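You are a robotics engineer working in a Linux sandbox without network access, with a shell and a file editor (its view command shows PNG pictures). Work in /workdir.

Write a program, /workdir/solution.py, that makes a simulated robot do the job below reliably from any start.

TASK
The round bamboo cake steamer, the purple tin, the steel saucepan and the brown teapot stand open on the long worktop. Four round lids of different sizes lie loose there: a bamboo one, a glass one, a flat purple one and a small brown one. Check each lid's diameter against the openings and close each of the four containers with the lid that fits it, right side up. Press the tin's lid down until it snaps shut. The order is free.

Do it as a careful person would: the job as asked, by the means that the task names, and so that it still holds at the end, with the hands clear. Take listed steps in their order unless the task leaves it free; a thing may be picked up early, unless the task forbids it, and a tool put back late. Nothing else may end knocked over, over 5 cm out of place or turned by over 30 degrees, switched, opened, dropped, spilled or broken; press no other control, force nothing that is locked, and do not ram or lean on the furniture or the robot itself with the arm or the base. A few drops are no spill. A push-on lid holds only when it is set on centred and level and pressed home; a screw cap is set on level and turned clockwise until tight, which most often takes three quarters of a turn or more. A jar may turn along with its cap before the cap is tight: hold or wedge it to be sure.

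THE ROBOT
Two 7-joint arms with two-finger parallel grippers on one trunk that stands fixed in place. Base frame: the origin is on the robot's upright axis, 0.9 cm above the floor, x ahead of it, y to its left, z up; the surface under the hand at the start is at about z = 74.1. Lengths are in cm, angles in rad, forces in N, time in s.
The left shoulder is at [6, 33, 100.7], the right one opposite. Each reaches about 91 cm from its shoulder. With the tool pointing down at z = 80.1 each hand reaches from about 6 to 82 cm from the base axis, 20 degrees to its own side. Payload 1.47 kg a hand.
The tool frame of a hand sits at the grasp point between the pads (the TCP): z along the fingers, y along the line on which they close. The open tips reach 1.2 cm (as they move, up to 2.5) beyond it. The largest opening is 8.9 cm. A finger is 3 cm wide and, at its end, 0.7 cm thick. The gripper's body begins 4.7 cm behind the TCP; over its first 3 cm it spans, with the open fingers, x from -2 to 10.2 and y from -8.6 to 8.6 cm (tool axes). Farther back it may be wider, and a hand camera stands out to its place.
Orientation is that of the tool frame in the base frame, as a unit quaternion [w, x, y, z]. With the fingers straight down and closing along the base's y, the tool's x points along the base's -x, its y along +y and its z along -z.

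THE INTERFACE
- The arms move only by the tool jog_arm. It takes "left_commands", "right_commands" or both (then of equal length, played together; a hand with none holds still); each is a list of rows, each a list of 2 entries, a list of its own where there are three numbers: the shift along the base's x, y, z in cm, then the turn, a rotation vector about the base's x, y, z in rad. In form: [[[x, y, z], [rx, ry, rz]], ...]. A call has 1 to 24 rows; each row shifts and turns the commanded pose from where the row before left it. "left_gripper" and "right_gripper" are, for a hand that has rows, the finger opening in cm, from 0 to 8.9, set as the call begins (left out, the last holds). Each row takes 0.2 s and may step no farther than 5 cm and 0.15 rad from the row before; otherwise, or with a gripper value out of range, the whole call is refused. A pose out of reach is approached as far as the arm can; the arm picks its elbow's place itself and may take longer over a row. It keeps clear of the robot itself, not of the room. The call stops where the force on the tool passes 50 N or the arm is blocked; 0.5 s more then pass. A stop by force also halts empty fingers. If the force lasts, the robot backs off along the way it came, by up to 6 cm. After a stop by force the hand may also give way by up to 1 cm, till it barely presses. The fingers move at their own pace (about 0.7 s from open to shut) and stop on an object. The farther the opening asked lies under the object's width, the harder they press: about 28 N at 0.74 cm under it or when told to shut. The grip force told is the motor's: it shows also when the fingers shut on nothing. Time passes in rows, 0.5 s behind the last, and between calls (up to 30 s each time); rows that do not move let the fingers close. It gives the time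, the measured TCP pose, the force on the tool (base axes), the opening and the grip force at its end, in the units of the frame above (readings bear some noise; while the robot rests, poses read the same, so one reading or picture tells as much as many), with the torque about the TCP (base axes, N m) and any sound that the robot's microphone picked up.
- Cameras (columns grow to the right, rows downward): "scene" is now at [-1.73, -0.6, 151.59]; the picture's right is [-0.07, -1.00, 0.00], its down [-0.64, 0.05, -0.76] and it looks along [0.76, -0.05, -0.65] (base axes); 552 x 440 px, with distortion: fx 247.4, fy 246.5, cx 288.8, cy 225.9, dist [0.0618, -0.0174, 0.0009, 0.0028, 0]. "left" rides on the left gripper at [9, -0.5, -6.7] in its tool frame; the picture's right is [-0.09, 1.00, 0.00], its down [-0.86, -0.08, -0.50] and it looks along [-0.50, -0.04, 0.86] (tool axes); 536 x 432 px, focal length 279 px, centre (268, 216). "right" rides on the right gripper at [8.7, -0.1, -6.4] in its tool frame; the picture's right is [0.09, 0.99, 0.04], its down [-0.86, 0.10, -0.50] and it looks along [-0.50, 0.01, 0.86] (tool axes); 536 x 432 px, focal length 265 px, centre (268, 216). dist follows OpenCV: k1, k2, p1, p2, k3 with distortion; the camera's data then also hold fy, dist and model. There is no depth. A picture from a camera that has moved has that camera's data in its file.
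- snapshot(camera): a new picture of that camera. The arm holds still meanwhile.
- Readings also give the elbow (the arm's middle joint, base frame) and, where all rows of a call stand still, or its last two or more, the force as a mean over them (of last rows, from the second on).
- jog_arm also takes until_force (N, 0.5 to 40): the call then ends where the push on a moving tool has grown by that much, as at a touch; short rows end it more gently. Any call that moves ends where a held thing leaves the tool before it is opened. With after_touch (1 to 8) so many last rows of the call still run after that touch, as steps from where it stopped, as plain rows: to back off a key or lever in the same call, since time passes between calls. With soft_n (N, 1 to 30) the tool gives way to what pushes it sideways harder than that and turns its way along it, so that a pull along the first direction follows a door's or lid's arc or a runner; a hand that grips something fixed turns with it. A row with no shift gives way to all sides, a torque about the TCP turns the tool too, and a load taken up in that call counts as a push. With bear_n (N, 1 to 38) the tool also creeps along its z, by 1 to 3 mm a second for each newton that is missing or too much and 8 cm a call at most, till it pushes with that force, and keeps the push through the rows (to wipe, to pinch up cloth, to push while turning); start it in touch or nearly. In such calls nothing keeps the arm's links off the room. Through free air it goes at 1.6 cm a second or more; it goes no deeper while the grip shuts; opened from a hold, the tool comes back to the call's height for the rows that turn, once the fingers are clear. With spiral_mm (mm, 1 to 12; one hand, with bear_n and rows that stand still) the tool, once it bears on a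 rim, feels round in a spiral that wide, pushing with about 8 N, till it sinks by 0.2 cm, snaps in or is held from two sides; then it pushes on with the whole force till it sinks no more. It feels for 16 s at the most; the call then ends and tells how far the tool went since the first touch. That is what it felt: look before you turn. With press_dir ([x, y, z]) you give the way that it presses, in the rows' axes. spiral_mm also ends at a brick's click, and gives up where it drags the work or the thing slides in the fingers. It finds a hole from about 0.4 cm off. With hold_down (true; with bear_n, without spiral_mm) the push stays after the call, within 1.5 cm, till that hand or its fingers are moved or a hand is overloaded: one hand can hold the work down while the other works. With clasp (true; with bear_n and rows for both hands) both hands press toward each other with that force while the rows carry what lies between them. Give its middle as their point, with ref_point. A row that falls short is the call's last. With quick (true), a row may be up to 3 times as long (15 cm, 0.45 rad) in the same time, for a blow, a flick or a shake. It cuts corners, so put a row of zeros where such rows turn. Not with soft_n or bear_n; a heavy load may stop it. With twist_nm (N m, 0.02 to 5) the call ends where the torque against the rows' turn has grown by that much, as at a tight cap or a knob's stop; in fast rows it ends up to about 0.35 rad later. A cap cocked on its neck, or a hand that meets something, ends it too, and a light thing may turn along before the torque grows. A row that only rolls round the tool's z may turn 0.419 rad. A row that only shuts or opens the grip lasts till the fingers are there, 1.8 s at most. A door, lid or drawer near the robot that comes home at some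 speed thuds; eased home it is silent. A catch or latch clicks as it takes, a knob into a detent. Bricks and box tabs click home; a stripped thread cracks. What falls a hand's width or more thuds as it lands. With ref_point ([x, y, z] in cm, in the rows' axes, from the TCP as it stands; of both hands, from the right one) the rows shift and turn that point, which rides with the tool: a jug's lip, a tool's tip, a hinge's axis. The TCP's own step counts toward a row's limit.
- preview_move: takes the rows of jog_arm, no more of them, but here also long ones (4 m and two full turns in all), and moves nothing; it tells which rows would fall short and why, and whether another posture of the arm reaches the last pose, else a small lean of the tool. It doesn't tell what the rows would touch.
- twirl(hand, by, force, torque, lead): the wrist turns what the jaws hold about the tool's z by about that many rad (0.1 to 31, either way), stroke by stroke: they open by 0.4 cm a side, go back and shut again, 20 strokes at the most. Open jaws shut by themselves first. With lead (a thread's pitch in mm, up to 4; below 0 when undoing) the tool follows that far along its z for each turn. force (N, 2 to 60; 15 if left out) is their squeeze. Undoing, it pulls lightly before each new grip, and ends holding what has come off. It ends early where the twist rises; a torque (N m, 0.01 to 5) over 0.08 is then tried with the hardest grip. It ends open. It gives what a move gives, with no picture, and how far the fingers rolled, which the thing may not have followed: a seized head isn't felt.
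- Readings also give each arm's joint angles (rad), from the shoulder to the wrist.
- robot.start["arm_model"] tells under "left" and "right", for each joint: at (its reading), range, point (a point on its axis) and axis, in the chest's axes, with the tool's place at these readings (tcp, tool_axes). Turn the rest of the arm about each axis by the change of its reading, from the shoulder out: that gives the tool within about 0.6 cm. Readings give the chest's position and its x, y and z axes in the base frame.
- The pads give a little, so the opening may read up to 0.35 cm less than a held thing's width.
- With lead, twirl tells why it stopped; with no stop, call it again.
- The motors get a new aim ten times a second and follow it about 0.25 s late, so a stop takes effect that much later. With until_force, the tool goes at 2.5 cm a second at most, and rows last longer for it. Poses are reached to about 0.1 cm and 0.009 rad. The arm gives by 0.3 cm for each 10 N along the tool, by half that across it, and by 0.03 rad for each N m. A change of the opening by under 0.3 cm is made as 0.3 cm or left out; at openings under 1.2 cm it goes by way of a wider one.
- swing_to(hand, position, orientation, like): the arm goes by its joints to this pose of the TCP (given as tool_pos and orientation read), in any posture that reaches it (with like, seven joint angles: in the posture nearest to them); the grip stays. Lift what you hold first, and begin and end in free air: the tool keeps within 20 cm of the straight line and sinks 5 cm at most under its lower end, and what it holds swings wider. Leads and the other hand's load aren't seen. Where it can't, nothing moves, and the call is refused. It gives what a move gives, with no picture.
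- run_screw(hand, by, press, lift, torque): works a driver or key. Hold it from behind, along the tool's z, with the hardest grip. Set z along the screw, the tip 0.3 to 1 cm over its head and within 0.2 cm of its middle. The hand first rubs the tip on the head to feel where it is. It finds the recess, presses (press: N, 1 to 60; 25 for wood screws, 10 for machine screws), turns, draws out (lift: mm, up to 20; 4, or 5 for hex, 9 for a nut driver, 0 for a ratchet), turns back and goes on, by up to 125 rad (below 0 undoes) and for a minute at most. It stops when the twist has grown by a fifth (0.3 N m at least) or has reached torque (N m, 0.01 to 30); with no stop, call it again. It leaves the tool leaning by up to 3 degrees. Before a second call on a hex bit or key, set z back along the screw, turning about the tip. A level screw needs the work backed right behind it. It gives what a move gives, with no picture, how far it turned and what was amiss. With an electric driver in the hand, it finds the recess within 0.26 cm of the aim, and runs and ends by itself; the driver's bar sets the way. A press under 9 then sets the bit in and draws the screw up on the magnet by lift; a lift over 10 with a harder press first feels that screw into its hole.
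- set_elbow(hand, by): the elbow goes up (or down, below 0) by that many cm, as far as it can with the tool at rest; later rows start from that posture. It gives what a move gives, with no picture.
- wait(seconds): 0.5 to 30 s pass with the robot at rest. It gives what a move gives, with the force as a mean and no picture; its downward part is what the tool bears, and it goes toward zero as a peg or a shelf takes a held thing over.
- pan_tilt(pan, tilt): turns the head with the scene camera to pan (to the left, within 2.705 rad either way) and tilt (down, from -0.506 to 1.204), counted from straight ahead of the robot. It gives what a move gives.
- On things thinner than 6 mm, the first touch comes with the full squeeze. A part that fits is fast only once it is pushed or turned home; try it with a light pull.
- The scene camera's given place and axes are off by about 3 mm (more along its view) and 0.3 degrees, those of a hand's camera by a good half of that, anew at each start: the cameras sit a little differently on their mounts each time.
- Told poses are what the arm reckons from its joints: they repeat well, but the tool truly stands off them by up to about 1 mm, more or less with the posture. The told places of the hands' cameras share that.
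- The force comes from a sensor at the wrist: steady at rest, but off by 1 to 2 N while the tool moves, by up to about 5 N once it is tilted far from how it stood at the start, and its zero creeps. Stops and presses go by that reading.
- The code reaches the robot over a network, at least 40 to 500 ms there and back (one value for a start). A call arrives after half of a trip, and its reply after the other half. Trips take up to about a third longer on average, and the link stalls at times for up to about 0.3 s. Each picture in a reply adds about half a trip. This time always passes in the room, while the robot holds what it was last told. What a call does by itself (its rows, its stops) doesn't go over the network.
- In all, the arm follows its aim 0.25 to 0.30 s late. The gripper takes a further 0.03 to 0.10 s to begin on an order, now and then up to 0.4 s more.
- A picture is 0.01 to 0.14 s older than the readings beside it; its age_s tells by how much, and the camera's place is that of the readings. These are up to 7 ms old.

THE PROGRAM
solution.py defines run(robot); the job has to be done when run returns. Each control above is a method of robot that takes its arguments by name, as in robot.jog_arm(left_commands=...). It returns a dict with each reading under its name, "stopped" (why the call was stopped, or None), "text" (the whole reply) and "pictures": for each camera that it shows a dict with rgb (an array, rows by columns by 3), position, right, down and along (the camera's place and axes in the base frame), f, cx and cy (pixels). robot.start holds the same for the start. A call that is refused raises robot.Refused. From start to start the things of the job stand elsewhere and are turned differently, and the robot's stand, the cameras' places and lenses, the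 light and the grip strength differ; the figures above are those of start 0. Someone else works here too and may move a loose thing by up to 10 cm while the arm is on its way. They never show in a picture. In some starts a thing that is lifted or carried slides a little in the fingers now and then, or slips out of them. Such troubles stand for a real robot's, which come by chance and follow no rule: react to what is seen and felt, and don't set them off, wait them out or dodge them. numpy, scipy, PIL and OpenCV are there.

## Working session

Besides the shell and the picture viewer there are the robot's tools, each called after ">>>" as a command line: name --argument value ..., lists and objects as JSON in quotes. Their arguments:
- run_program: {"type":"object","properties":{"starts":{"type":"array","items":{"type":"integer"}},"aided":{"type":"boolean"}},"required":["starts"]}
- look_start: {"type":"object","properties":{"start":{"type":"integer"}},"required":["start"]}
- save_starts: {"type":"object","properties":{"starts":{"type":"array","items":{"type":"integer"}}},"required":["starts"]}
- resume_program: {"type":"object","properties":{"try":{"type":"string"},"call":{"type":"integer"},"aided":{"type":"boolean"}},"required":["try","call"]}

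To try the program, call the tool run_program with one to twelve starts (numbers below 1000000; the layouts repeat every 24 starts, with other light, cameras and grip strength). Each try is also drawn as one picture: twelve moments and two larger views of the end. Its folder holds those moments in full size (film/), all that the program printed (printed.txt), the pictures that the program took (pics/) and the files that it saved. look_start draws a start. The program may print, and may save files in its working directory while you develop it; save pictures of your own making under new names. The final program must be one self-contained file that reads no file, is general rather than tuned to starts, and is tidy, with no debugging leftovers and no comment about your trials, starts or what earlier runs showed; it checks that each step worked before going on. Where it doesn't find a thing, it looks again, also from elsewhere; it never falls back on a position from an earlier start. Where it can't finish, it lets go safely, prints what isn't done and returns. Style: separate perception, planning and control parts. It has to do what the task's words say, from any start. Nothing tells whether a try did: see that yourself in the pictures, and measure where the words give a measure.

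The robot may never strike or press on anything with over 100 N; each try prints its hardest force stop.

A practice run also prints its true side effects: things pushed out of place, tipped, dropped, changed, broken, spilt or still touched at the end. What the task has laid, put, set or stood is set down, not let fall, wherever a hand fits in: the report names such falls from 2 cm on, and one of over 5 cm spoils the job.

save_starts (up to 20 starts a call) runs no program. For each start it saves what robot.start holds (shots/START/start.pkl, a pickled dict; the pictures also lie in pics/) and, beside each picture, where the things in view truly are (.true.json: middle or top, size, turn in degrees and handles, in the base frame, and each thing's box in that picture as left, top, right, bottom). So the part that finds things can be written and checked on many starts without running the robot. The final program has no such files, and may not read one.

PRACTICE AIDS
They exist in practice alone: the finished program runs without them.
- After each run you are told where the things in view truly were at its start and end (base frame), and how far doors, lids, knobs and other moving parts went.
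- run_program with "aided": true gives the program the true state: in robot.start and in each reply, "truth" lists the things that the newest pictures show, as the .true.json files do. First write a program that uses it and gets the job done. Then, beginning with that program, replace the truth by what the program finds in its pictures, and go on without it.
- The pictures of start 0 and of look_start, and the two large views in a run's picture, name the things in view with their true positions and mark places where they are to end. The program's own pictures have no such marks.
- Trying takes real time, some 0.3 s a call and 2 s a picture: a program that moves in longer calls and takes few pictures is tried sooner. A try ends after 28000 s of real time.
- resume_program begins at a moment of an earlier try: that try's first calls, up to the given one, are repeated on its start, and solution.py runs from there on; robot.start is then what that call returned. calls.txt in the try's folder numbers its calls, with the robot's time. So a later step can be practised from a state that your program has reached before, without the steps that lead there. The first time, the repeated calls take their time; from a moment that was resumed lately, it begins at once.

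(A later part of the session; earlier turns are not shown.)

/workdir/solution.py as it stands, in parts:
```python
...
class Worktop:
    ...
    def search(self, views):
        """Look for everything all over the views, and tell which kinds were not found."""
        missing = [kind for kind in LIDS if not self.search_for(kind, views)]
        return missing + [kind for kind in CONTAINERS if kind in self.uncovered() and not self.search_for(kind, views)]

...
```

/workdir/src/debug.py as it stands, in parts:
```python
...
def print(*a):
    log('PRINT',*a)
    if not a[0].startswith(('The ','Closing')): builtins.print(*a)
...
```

```bash
cd /workdir && sed -n 1000,1493p solution.py
```

```text
                           Rotation.from_matrix(b.axes @ a.axes.T).as_rotvec().tolist()]
                          for a, b in zip(path, path[1:])]
        return self.jog(rows, **options)

    def shift(self, shifts, stride=4.5, **options):
        """Shift each hand without turning it."""
        rows = max(int(np.ceil(max(map(np.linalg.norm, shifts.values())) / stride)), 1)
        return self.jog({hand: [[(shift / rows).tolist(), NO_TURN]] * rows for hand, shift in shifts.items()},
                        **options)

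    def settle(self):
        self._call("wait", seconds=0.5)

    def set_opening(self, hand, opening):
        self.jog({hand: [STILL] * 4}, opening)

    def rise(self, hands, z):
        """Lift those of the hands that are under this height straight up to it."""
        goals = {hand: within_reach(hand, self.pose(hand).at_height(z))
                 for hand in hands if self.pose(hand).position[2] < z - 0.5}
        for _ in range(3 if goals else 0):
            with suppress(FellShort):
                self.move(goals, stride=3.0)
                return
        if any(self.pose(hand).position[2] < z - 3.0 for hand in goals):
            raise FellShort("a hand cannot be lifted clear")

    def travel(self, goals, z, opening=None):
        """Take the hands to their poses by way of this height, feeling their way down from it."""
        self.rise(goals, z)
        high = {hand: within_reach(hand, goal.at_height(max(goal.position[2], z))) for hand, goal in goals.items()}
        try:
            self.move(high, opening=opening)
        except FellShort:
            for hand, pose in high.items():
                self.swing(hand, pose)
        if any(goal.position[2] < z - 0.3 for goal in goals.values()):
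            self.descend(goals)

    def descend(self, goals):
        if self.move(goals, stride=1.0, until_force=BUMP):
            raise StepFailed("the hand met something on its way down")

    def swing(self, hand, pose, like=None):
        """In free air, go to the pose in about this posture, or else in the one that has the elbow on top."""
        if like is None:
            ahead = bearing(hand, pose.position)
            like = np.array([-SIDE[hand] * ahead, 0.0, 0.0, 2.0, 0.0, 0.8, SIDE[hand] * (pose.yaw - ahead)])
        self._call("swing_to", hand=hand, position=pose.position.tolist(), like=like.tolist(),
                   orientation=np.roll(Rotation.from_matrix(pose.axes).as_quat(), 1).tolist())

    def unwind_upper_arm(self, hand):
        """Undo the twist that the upper arm gathers over many moves, where that can be done."""
        if abs(self.angles(hand)[2]) > 0.25:
            with suppress(StepFailed):
                self.swing(hand, self.pose(hand))

    def unwind_forearm(self, hand):
        """Undo the forearm's twist, so that the wrist can bend through straight without spinning round."""
        with suppress(StepFailed):
            for _ in range(3):
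                if abs(twist := self.angles(hand)[4]) > 0.15:
                    self.swing(hand, self.pose(hand), self.angles(hand) + [0, 0, 0, 0, -twist, 0, twist])

    def face_worktop(self):
        """Aim the head, and roll both wrists, each the way that its joint allows, till the cameras lead."""
        self._call("pan_tilt", pan=0.0, tilt=0.78)
        turns = {hand: SIDE[hand] * ((np.pi / 2 - SIDE[hand] * self.pose(hand).yaw) % (2 * np.pi) - np.pi / 2)
                 for hand in HANDS}
        rows = max(int(np.ceil(max(map(abs, turns.values())) / 0.145)), 1)
        self.jog({hand: [[STILL[0], [0.0, 0.0, turn / rows]]] * rows for hand, turn in turns.items()})

    def press_till_snap(self, hand):
        """From just above a lid, press harder step by step, giving way sideways, till it snaps."""
        idle = self.force(hand)
        if not self.shift({hand: -3.0 * UP}, CREEP, until_force=TOUCH):
            raise StepFailed("the finger tips did not meet the lid")
        pressed = np.zeros(3)
        while not self.snap_heard and pressed[2] > -6.0 and (push := self.force(hand) - idle)[2] < HARDEST_PRESS:
            step = 0.02 * level(push) - (0.4 if push[2] < 28.0 else 0.2) * UP
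            self.jog({hand: [[step.tolist(), NO_TURN], STILL, STILL]})
            pressed += step
        self.shift({hand: UP - pressed}, 0.5)


class Hold:
    """A lid in the hands: where it is in them, and how it is moved."""

    def __init__(self, arms, grasp, lid):
        self.arms, self.grasp, self.hands = arms, grasp, grasp.hands
        self.origin = lid
        self.lifted = False
        self.note(lid)

    def note(self, lid):
        """Take this as the lid's present place."""
        self._lid = lid
        self._in_hands = {hand: self.arms.pose(hand).to_tool(lid.centre) for hand in self.hands}

    @property
    def lid(self):
        places = [self.arms.pose(hand).to_base(point) for hand, point in self._in_hands.items()]
        return replace(self._lid, centre=np.mean(places, axis=0)) if self.lifted else self._lid

    def carry_to(self, foot, stride=3.0, turn=0.0, **options):
        """Take the lid to this place, and tell whether a touch ended the move."""
        self.lifted = True
        self.grasp = self.grasp.turned(turn)
        return self._carry(self.lid.standing_at(foot).centre, stride, turn, **options)

    def go_to(self, grasp, lid):
        """Go to a station of a route."""
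        self.carry_to(lid.foot, turn=grasp.yaw - self.grasp.yaw)


class Pinch(Hold):
    """One hand holds a lid by its knob or loop."""

    def is_held(self):
        return self.arms.opening(self.hands[0]) > self.lid.kind.handle.width / 2

    def take(self, _on_worktop):
        arms, (hand,), lid = self.arms, self.hands, self.origin
        goals = self.grasp.poses(lid)
        if arms.move(goals, CREEP, until_force=TOUCH):
            if arms.pose(hand).position[2] > goals[hand].position[2] + 1.4:
                raise StepFailed("the fingers came down on the handle")
            arms.shift({hand: 0.1 * UP})
        arms.set_opening(hand, 0.0)
        if abs(arms.opening(hand) - lid.scale * lid.kind.handle.width) > 0.45:
            raise StepFailed("the fingers did not close on the handle")
        self.note(lid)

    def _carry(self, centre, stride, turn, **options):
        (hand,) = self.hands
        pose = self.arms.pose(hand)
        goal = replace(pose, yaw=pose.yaw + turn).placing(self._in_hands[hand], centre)
        return self.arms.move({hand: goal}, stride, swing=0.1, **options)

    def straighten(self):
        """Turn the hand about the lid's centre till the lid is level."""
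        (hand,), lid = self.hands, self.lid
        if lid.skew:
            turn = Rotation.from_rotvec(np.cross(level(lid.lean), UP)).as_matrix()
            pose = Pose.from_axes(lid.centre, turn @ self.arms.pose(hand).axes)
            self.arms.move({hand: pose.placing(self._in_hands[hand], lid.centre)}, swing=0.05)
            self._lid = replace(lid, lean=(0.0, 0.0))

    def let_go(self):
        self.arms.set_opening(self.hands[0], self.lid.kind.opening)


class Clasp(Hold):
    """The tips of both shut hands press a flat lid between them."""

    def _span(self):
        return self.arms.pose("left").position - self.arms.pose("right").position

    def _spread(self, by):
        self.arms.shift({hand: SIDE[hand] * by * heading(self.grasp.yaw + np.pi / 2) for hand in HANDS}, 0.3)

    def _press(self, shift, rows, **options):
        row = [(shift / rows).tolist(), NO_TURN]
        touched = self.arms.jog({hand: [row] * rows for hand in HANDS}, clasp=True, bear_n=CLASP_FORCE,
                                ref_point=(self._span() / 2).tolist(), **options)
        if not self.is_held():
            raise StepFailed("the lid is not between the hands")
        return touched

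    def is_held(self):
        return np.linalg.norm(self._span()) > 2 * self.lid.radius + 1.0

    def take(self, on_worktop):
        self.arms.descend(self.grasp.poses(self.origin, 1.4 if on_worktop else 0.7))
        for hand in HANDS if on_worktop else ():
            if not self.arms.shift({hand: -2.0 * UP}, CREEP, until_force=TOUCH):
                raise StepFailed("the finger tips did not meet the worktop")
            self.arms.shift({hand: 0.25 * UP})
        if abs(self._span()[2]) > 0.6:
            raise StepFailed("a hand came down on the lid")
        self._spread(0.3 - CLASP_GAP)
        self._press(np.zeros(3), 6)
        self.note(self.origin)

    def _carry(self, centre, stride, _turn, **options):
        for _ in range(4):
            with suppress(FellShort):
                rest = centre - self.lid.centre
                return self._press(rest, int(np.linalg.norm(rest) / min(stride, 0.8)) + 1, **options)
        raise FellShort("the arms cannot carry the lid there")

    def straighten(self):
        if self.lid.skew > 0.45:
            raise StepFailed("the lid has tilted between the hands")

    def let_go(self):
        self._spread(1.5)


# ------------------------------------------------------------------ the job

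ATTEMPTS = 10


class Job:
    """Closes the containers one by one, checking each step and trying again where one fails."""

    def __init__(self, robot):
        self.arms = Arms(robot)
        self.worktop = Worktop()
        self.overview = None        # the head's view at the last survey
        self.doubted_places = []
        self.hold = None
        self.resting_places = {}    # where each lid last lay on the worktop
        self.covered = set()        # containers into whose seat the lid was felt to go
        self.closed = set()

    @property
    def travel_z(self):
        return self.worktop.middle[2] + TRAVEL_HEIGHT

    def obstacles(self, lid):
        return cylinders(self.worktop.others(lid.kind))

    def travel(self, goals, opening=WIDE_OPEN):
        """Take these hands to their poses, and any other hand out of the way."""
        for hand in HANDS:
            if hand not in goals and np.linalg.norm(self.arms.pose(hand).position - PARKED[hand].position) > 2.0:
                self.arms.travel({hand: PARKED[hand]}, self.travel_z)
                self.arms.unwind_upper_arm(hand)
        self.arms.travel(goals, self.travel_z, opening)

    def travel_over(self, grasp, lid):
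        self.travel({hand: pose.at_height(self.travel_z) for hand, pose in grasp.poses(lid).items()}, lid.kind.opening)
        if not lid.kind.handle:
            for hand in HANDS:
                self.arms.unwind_forearm(hand)

    def survey(self):
        """Look for all things, from one place after another till none is missing. Tell which are."""
        earlier, missing = [], LIDS + CONTAINERS
        for lookout in LOOKOUTS:
            self.travel(lookout)
            for hand in HANDS:
                self.arms.unwind_upper_arm(hand)
            *views, self.overview = (self.arms.view(camera) for camera in (*HANDS, "scene"))
            if earlier or self.worktop.things:
                missing = self.worktop.search([*earlier, *views, self.overview])
            if not missing:
                break
            earlier = views
        self.covered -= set(self.worktop.uncovered())
        self.closed &= self.covered
        return missing

    def view_past_lid(self, camera):
        view = self.arms.view(camera)
        if self.hold:
            view.hide_thing(self.hold.lid)
        return view

    def expect_unmoved(self, kinds=LIDS + CONTAINERS):
        """Fail if such a thing seems to have moved, unless it has seemed so before and then stood where it was."""
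        for kind in self.worktop.moved(self.overview, self.view_past_lid("scene")):
            place = self.worktop[kind].centre
            if kind in kinds and all(level_distance(place, doubted) > 1.0 for doubted in self.doubted_places):
                self.doubted_places.append(place)
                raise StepFailed(f"the {kind.name} seems to have been moved")

    def look_at(self, thing, hands, views):
        """Add the hands' views to the earlier ones, and tell how they all show the thing."""
        self.expect_unmoved()
        fresh, lean = [self.arms.view(hand) for hand in hands], self.worktop.looseness(thing.kind)
        seen = find(thing, fresh, NEARBY, lean=lean, cover=0.3)
        if not seen or level_distance(seen.centre, thing.centre) > (0.6 if views else 2.0):
            raise StepFailed(f"the {thing.kind.name} is not where it was seen")
        views += fresh
        return find(seen, views, size=0.005, lean=lean, cover=0.3) or seen

    def measure_rim(self, grasp, lid, container):
        """Measure the container from where the lid will be set down, so that the camera's own error drops out."""
        grasp, views = grasp.turned_to(container), []
        self.travel_over(grasp, lid.seated_on(container))
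        container = self.look_at(container, grasp.hands, views)
        self.arms.descend(grasp.poses(lid.seated_on(container), LIFT))
        return self.look_at(container, grasp.hands, views)

    def approach(self, grasp, lid):
        """Come down to just above the lid in stages, measuring it better at each."""
        views = []
        if lid.kind.handle:
            self.travel_over(grasp, lid)
            lid = with_turn(self.look_at(lid, grasp.hands, views), views)
        self.arms.descend(grasp.aligned(lid).poses(lid, 7.0))
        lid = with_turn(self.look_at(lid, grasp.hands, views), views)
        grasp = grasp.aligned(lid)
        if grasp.room(lid, self.obstacles(lid)) < -0.3:
            raise StepFailed("there is no room for the hand")
        self.arms.descend(grasp.poses(lid, 3.0))
        return grasp, self.look_at(lid, grasp.hands, views)

    def check_hold(self):
        """Feel and look how the lid sits in the hands. Tell whether it showed."""
        hold = self.hold
        self.arms.settle()
        if not hold.is_held():
            raise StepFailed("the lid has slipped out")
        lid = find_held(hold.lid, [self.arms.view(hand) for hand in hold.hands])
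        if lid:
            hold.note(lid)
        return lid is not None

    def pick_up(self, grasp, lid):
        """Take the lid, draw it out from under anything that overhangs it, and lift it a little."""
        grasp, lid = self.approach(grasp, lid)
        on_worktop = not self.worktop.beneath(lid.kind)
        self.overview.hide_thing(lid)
        self.hold = hold = (Pinch if lid.kind.handle else Clasp)(self.arms, grasp, lid)
        hold.take(on_worktop)
        self.expect_unmoved()
        hold.carry_to(lid.foot + 0.8 * UP, 0.6)
        if on_worktop:
            aside = way_out(lid, self.obstacles(lid))
            self.resting_places[lid.kind] = lid = lid.shifted(aside)
            if aside.any():
                hold.carry_to(lid.foot + min(0.8 + 0.3 * np.linalg.norm(aside), 1.8) * UP, 1.0)
        hold.carry_to(lid.foot + LIFT * UP, 0.6)
        if not self.check_hold() or hold.lid.foot[2] < lid.foot[2] + LIFT - 0.7:
            raise StepFailed("the lid does not hang properly in the fingers")
        hold.straighten()

    def set_into_seat(self, container):
        """Lower the lid till it is felt to rest at the depth of its seat, trying beside that place if it rides high."""
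        hold = self.hold
        seat = hold.lid.seated_on(container).foot
        for nudge, allowance in SEAT_TRIES:
            self.expect_unmoved([container.kind])
            self.check_hold()
            hold.straighten()
            hold.carry_to(seat + nudge + 1.5 * UP, 0.7)
            hold.carry_to(seat + nudge + 1.3 * UP, 0.2)
            touched = hold.carry_to(seat + nudge - 0.9 * UP, CREEP, until_force=SET_DOWN)
            if hold.lid.foot[2] > seat[2] + allowance:
                self.check_hold()       # it may only have slid down in the fingers
            if touched and hold.lid.foot[2] + hold.lid.skew < seat[2] + allowance:
                self.expect_unmoved([container.kind])
                return
            hold.carry_to(seat + LIFT * UP, 0.6)
        raise StepFailed("the lid does not go into its seat")

    def let_go(self):
        hold, self.hold = self.hold, None
        self.worktop.note_release(hold.lid)
        hold.let_go()

    def put_on(self, lid, container):
        grasp = choose_grasp(lid, container, self.obstacles(lid))
        container = self.measure_rim(grasp, lid, container)
        self.worktop.note(container)
        if not lid.kind.handle:
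            _, top_of_slope = route(grasp, lid, container, self.obstacles(lid))[-2]
            self.arms.descend(grasp.poses(top_of_slope))
            self.expect_unmoved()
        self.pick_up(grasp, lid)
        self.arms.snap_heard = False
        *way_up, end = route(self.hold.grasp, self.resting_places[lid.kind], container, self.obstacles(lid))
        for station in way_up:
            self.hold.go_to(*station)
        self.check_hold()
        self.hold.straighten()
        self.expect_unmoved()
        self.hold.go_to(*end)
        if self.hold.carry_to(lid.seated_on(container).foot + LIFT * UP, 1.0, until_force=BUMP):
            raise StepFailed("the lid met something above its seat")
        self.set_into_seat(container)
        self.let_go()
        self.covered.add(container.kind)

    def follow_moves(self):
        """With a lid in the hands, look for what has left its place. Tell whether all of that was found."""
        views = [self.view_past_lid(camera) for camera in (*HANDS, "scene")]
        return all([self.worktop.search_for(kind, views) for kind in self.worktop.moved(self.overview, views[-1])])

    def set_down(self):
        """Lower the held lid till something bears it."""
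        foot = level(self.hold.lid.foot) + (self.worktop.middle[2] - 0.7) * UP
        self.hold.carry_to(foot, CREEP, until_force=TOUCH)

    def carry_back(self):
        """Take the held lid back over the nearest free place to where it lay."""
        hold = self.hold
        rest = self.resting_places[hold.lid.kind]
        if not self.follow_moves():
            for place in (hold.lid.foot, rest.foot):
                hold.carry_to(level(place) + (self.obstacles(rest)[:, 3].max() + HEADROOM) * UP)
            self.follow_moves()
        obstacles = self.obstacles(rest)
        for station in reversed(route(*free_place(hold.grasp, rest, obstacles), hold.lid, obstacles)):
            hold.go_to(*station)

    def take_off(self, lid):
        """Lay a lid that has not come to rest properly on a container back on the worktop."""
        grasp = choose_grasp(lid, self.resting_places[lid.kind], self.obstacles(lid))
        self.travel_over(grasp, lid)
        self.pick_up(grasp, lid)
        self.carry_back()
        self.set_down()
        self.let_go()

    def is_seated(self, lid, container):
        """Look closely whether the lid lies level in its seat."""
        hand, views = nearer_hand(lid), []
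        for pose in inspection_poses(hand, lid):
            self.travel({hand: pose.at_height(max(pose.position[2], self.travel_z))})
            views.append(self.arms.view(hand))
        seen = find(lid, views, NEARBY, lean=ASKEW)
        if not seen:
            raise StepFailed("the lid does not show on its container")
        self.worktop.follow(seen)
        return seen.skew < 0.27 and seen.foot[2] < lid.seated_on(container).foot[2] + 0.6

    def press_shut(self, lid):
        """Press on the lid's middle, and tell whether it has been heard to snap."""
        hand = nearer_hand(lid)
        pose = reaching(hand, lid.centre + 5.0 * UP, 10 * DEG)
        self.travel({hand: pose}, opening=0.0)
        seen = find(lid, [self.arms.view(hand)])
        if not seen or level_distance(seen.centre, lid.centre) > 0.8:
            raise StepFailed("the lid is not where it was seen")
        self.arms.descend({hand: pose.placing(lowest_tip(0.0), seen.centre + 1.5 * UP)})
        self.arms.press_till_snap(hand)
        return self.arms.snap_heard

    def close(self, kind, missing):
        """Make one attempt at closing this container."""
        worktop = self.worktop
        lid = match_lids(worktop.among(LIDS), worktop.among(CONTAINERS)).get(kind)
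        if not lid or (kind not in self.covered and {kind, lid.kind} & set(missing)):
            raise StepFailed("it or a lid that fits it is not to be seen")
        if kind not in self.covered and worktop.beneath(lid.kind):
            self.take_off(lid)
            return
        if kind not in self.covered:
            self.put_on(lid, worktop[kind])
        seated = self.is_seated(worktop[lid.kind], worktop[kind])
        if lid.kind.snaps:
            seated = self.arms.snap_heard or (seated and self.press_shut(worktop[lid.kind]))
        if not seated:
            self.covered.remove(kind)
            raise StepFailed("the lid is not home in its seat")
        self.closed.add(kind)
        print(f"The {kind.name} ({2 * worktop[kind].radius:.1f} cm) is closed "
              f"with the {lid.kind.name} ({2 * lid.radius:.1f} cm).")

    def recover(self):
        """Set a lid that is still in the hands down, let go and lift the hands clear."""
        for step in (self.carry_back, self.set_down) if self.hold and self.hold.lifted else ():
            with suppress(StepFailed):
                if self.hold.is_held():
                    step()
        with suppress(StepFailed):
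            if self.hold:
                self.let_go()
        with suppress(StepFailed):
            self.arms.rise(HANDS, self.travel_z)

    def do(self):
        """Work till a last survey shows every container closed, or the attempts are used up."""
        attempts = Counter()
        for _ in range(ATTEMPTS * len(CONTAINERS) + 1):
            try:
                missing = self.survey()
                pending = [kind for kind in CONTAINERS if kind not in self.closed and attempts[kind] < ATTEMPTS]
                if not pending:
                    return
                kind = min(pending, key=lambda each: attempts[each] // 3)
                attempts[kind] += 1
                print(f"Closing the {kind.name}.")
                self.close(kind, missing)
            except StepFailed as failure:
                print(f"That did not work: {failure}.")
                self.recover()


def run(robot):
    job = Job(robot)
    try:
        job.arms.face_worktop()
    except StepFailed as failure:
        print(f"The robot cannot turn to the worktop: {failure}.")
    else:
        job.do()
    still_open = [kind.name for kind in CONTAINERS if kind not in job.closed]
    print(f"Not done: closing the {', the '.join(still_open)}." if still_open else "All four containers are closed.")
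```

```bash
cd /workdir && python - <<'E'
import ast,re,collections
src=open('solution.py').read()
t=ast.parse(src)
defs=set()
for n in ast.walk(t):
    if isinstance(n,(ast.FunctionDef,ast.ClassDef)): defs.add(n.name)
    if isinstance(n,(ast.Import,ast.ImportFrom)):
        for a in n.names: defs.add(a.asname or a.name)
    if isinstance(n,ast.Name) and isinstance(n.ctx,ast.Store): defs.add(n.id)
    if isinstance(n,ast.Attribute) and isinstance(n.ctx,ast.Store): defs.add(n.attr)
used=set()
for n in ast.walk(t):
    if isinstance(n,ast.Name) and isinstance(n.ctx,ast.Load): used.add(n.id)
    if isinstance(n,ast.Attribute) and isinstance(n.ctx,ast.Load): used.add(n.attr)
print("unused:",sorted(defs-used))
print([l for l in src.splitlines() if re.search(r'truth|open\(|debug|pickle|imwrite',l)])
E
md5sum solution.py
```

```text
unused: ['_', '__getitem__', '__init__', 'run']
[]
89157da3d9363799617440a3dae92246  solution.py
```

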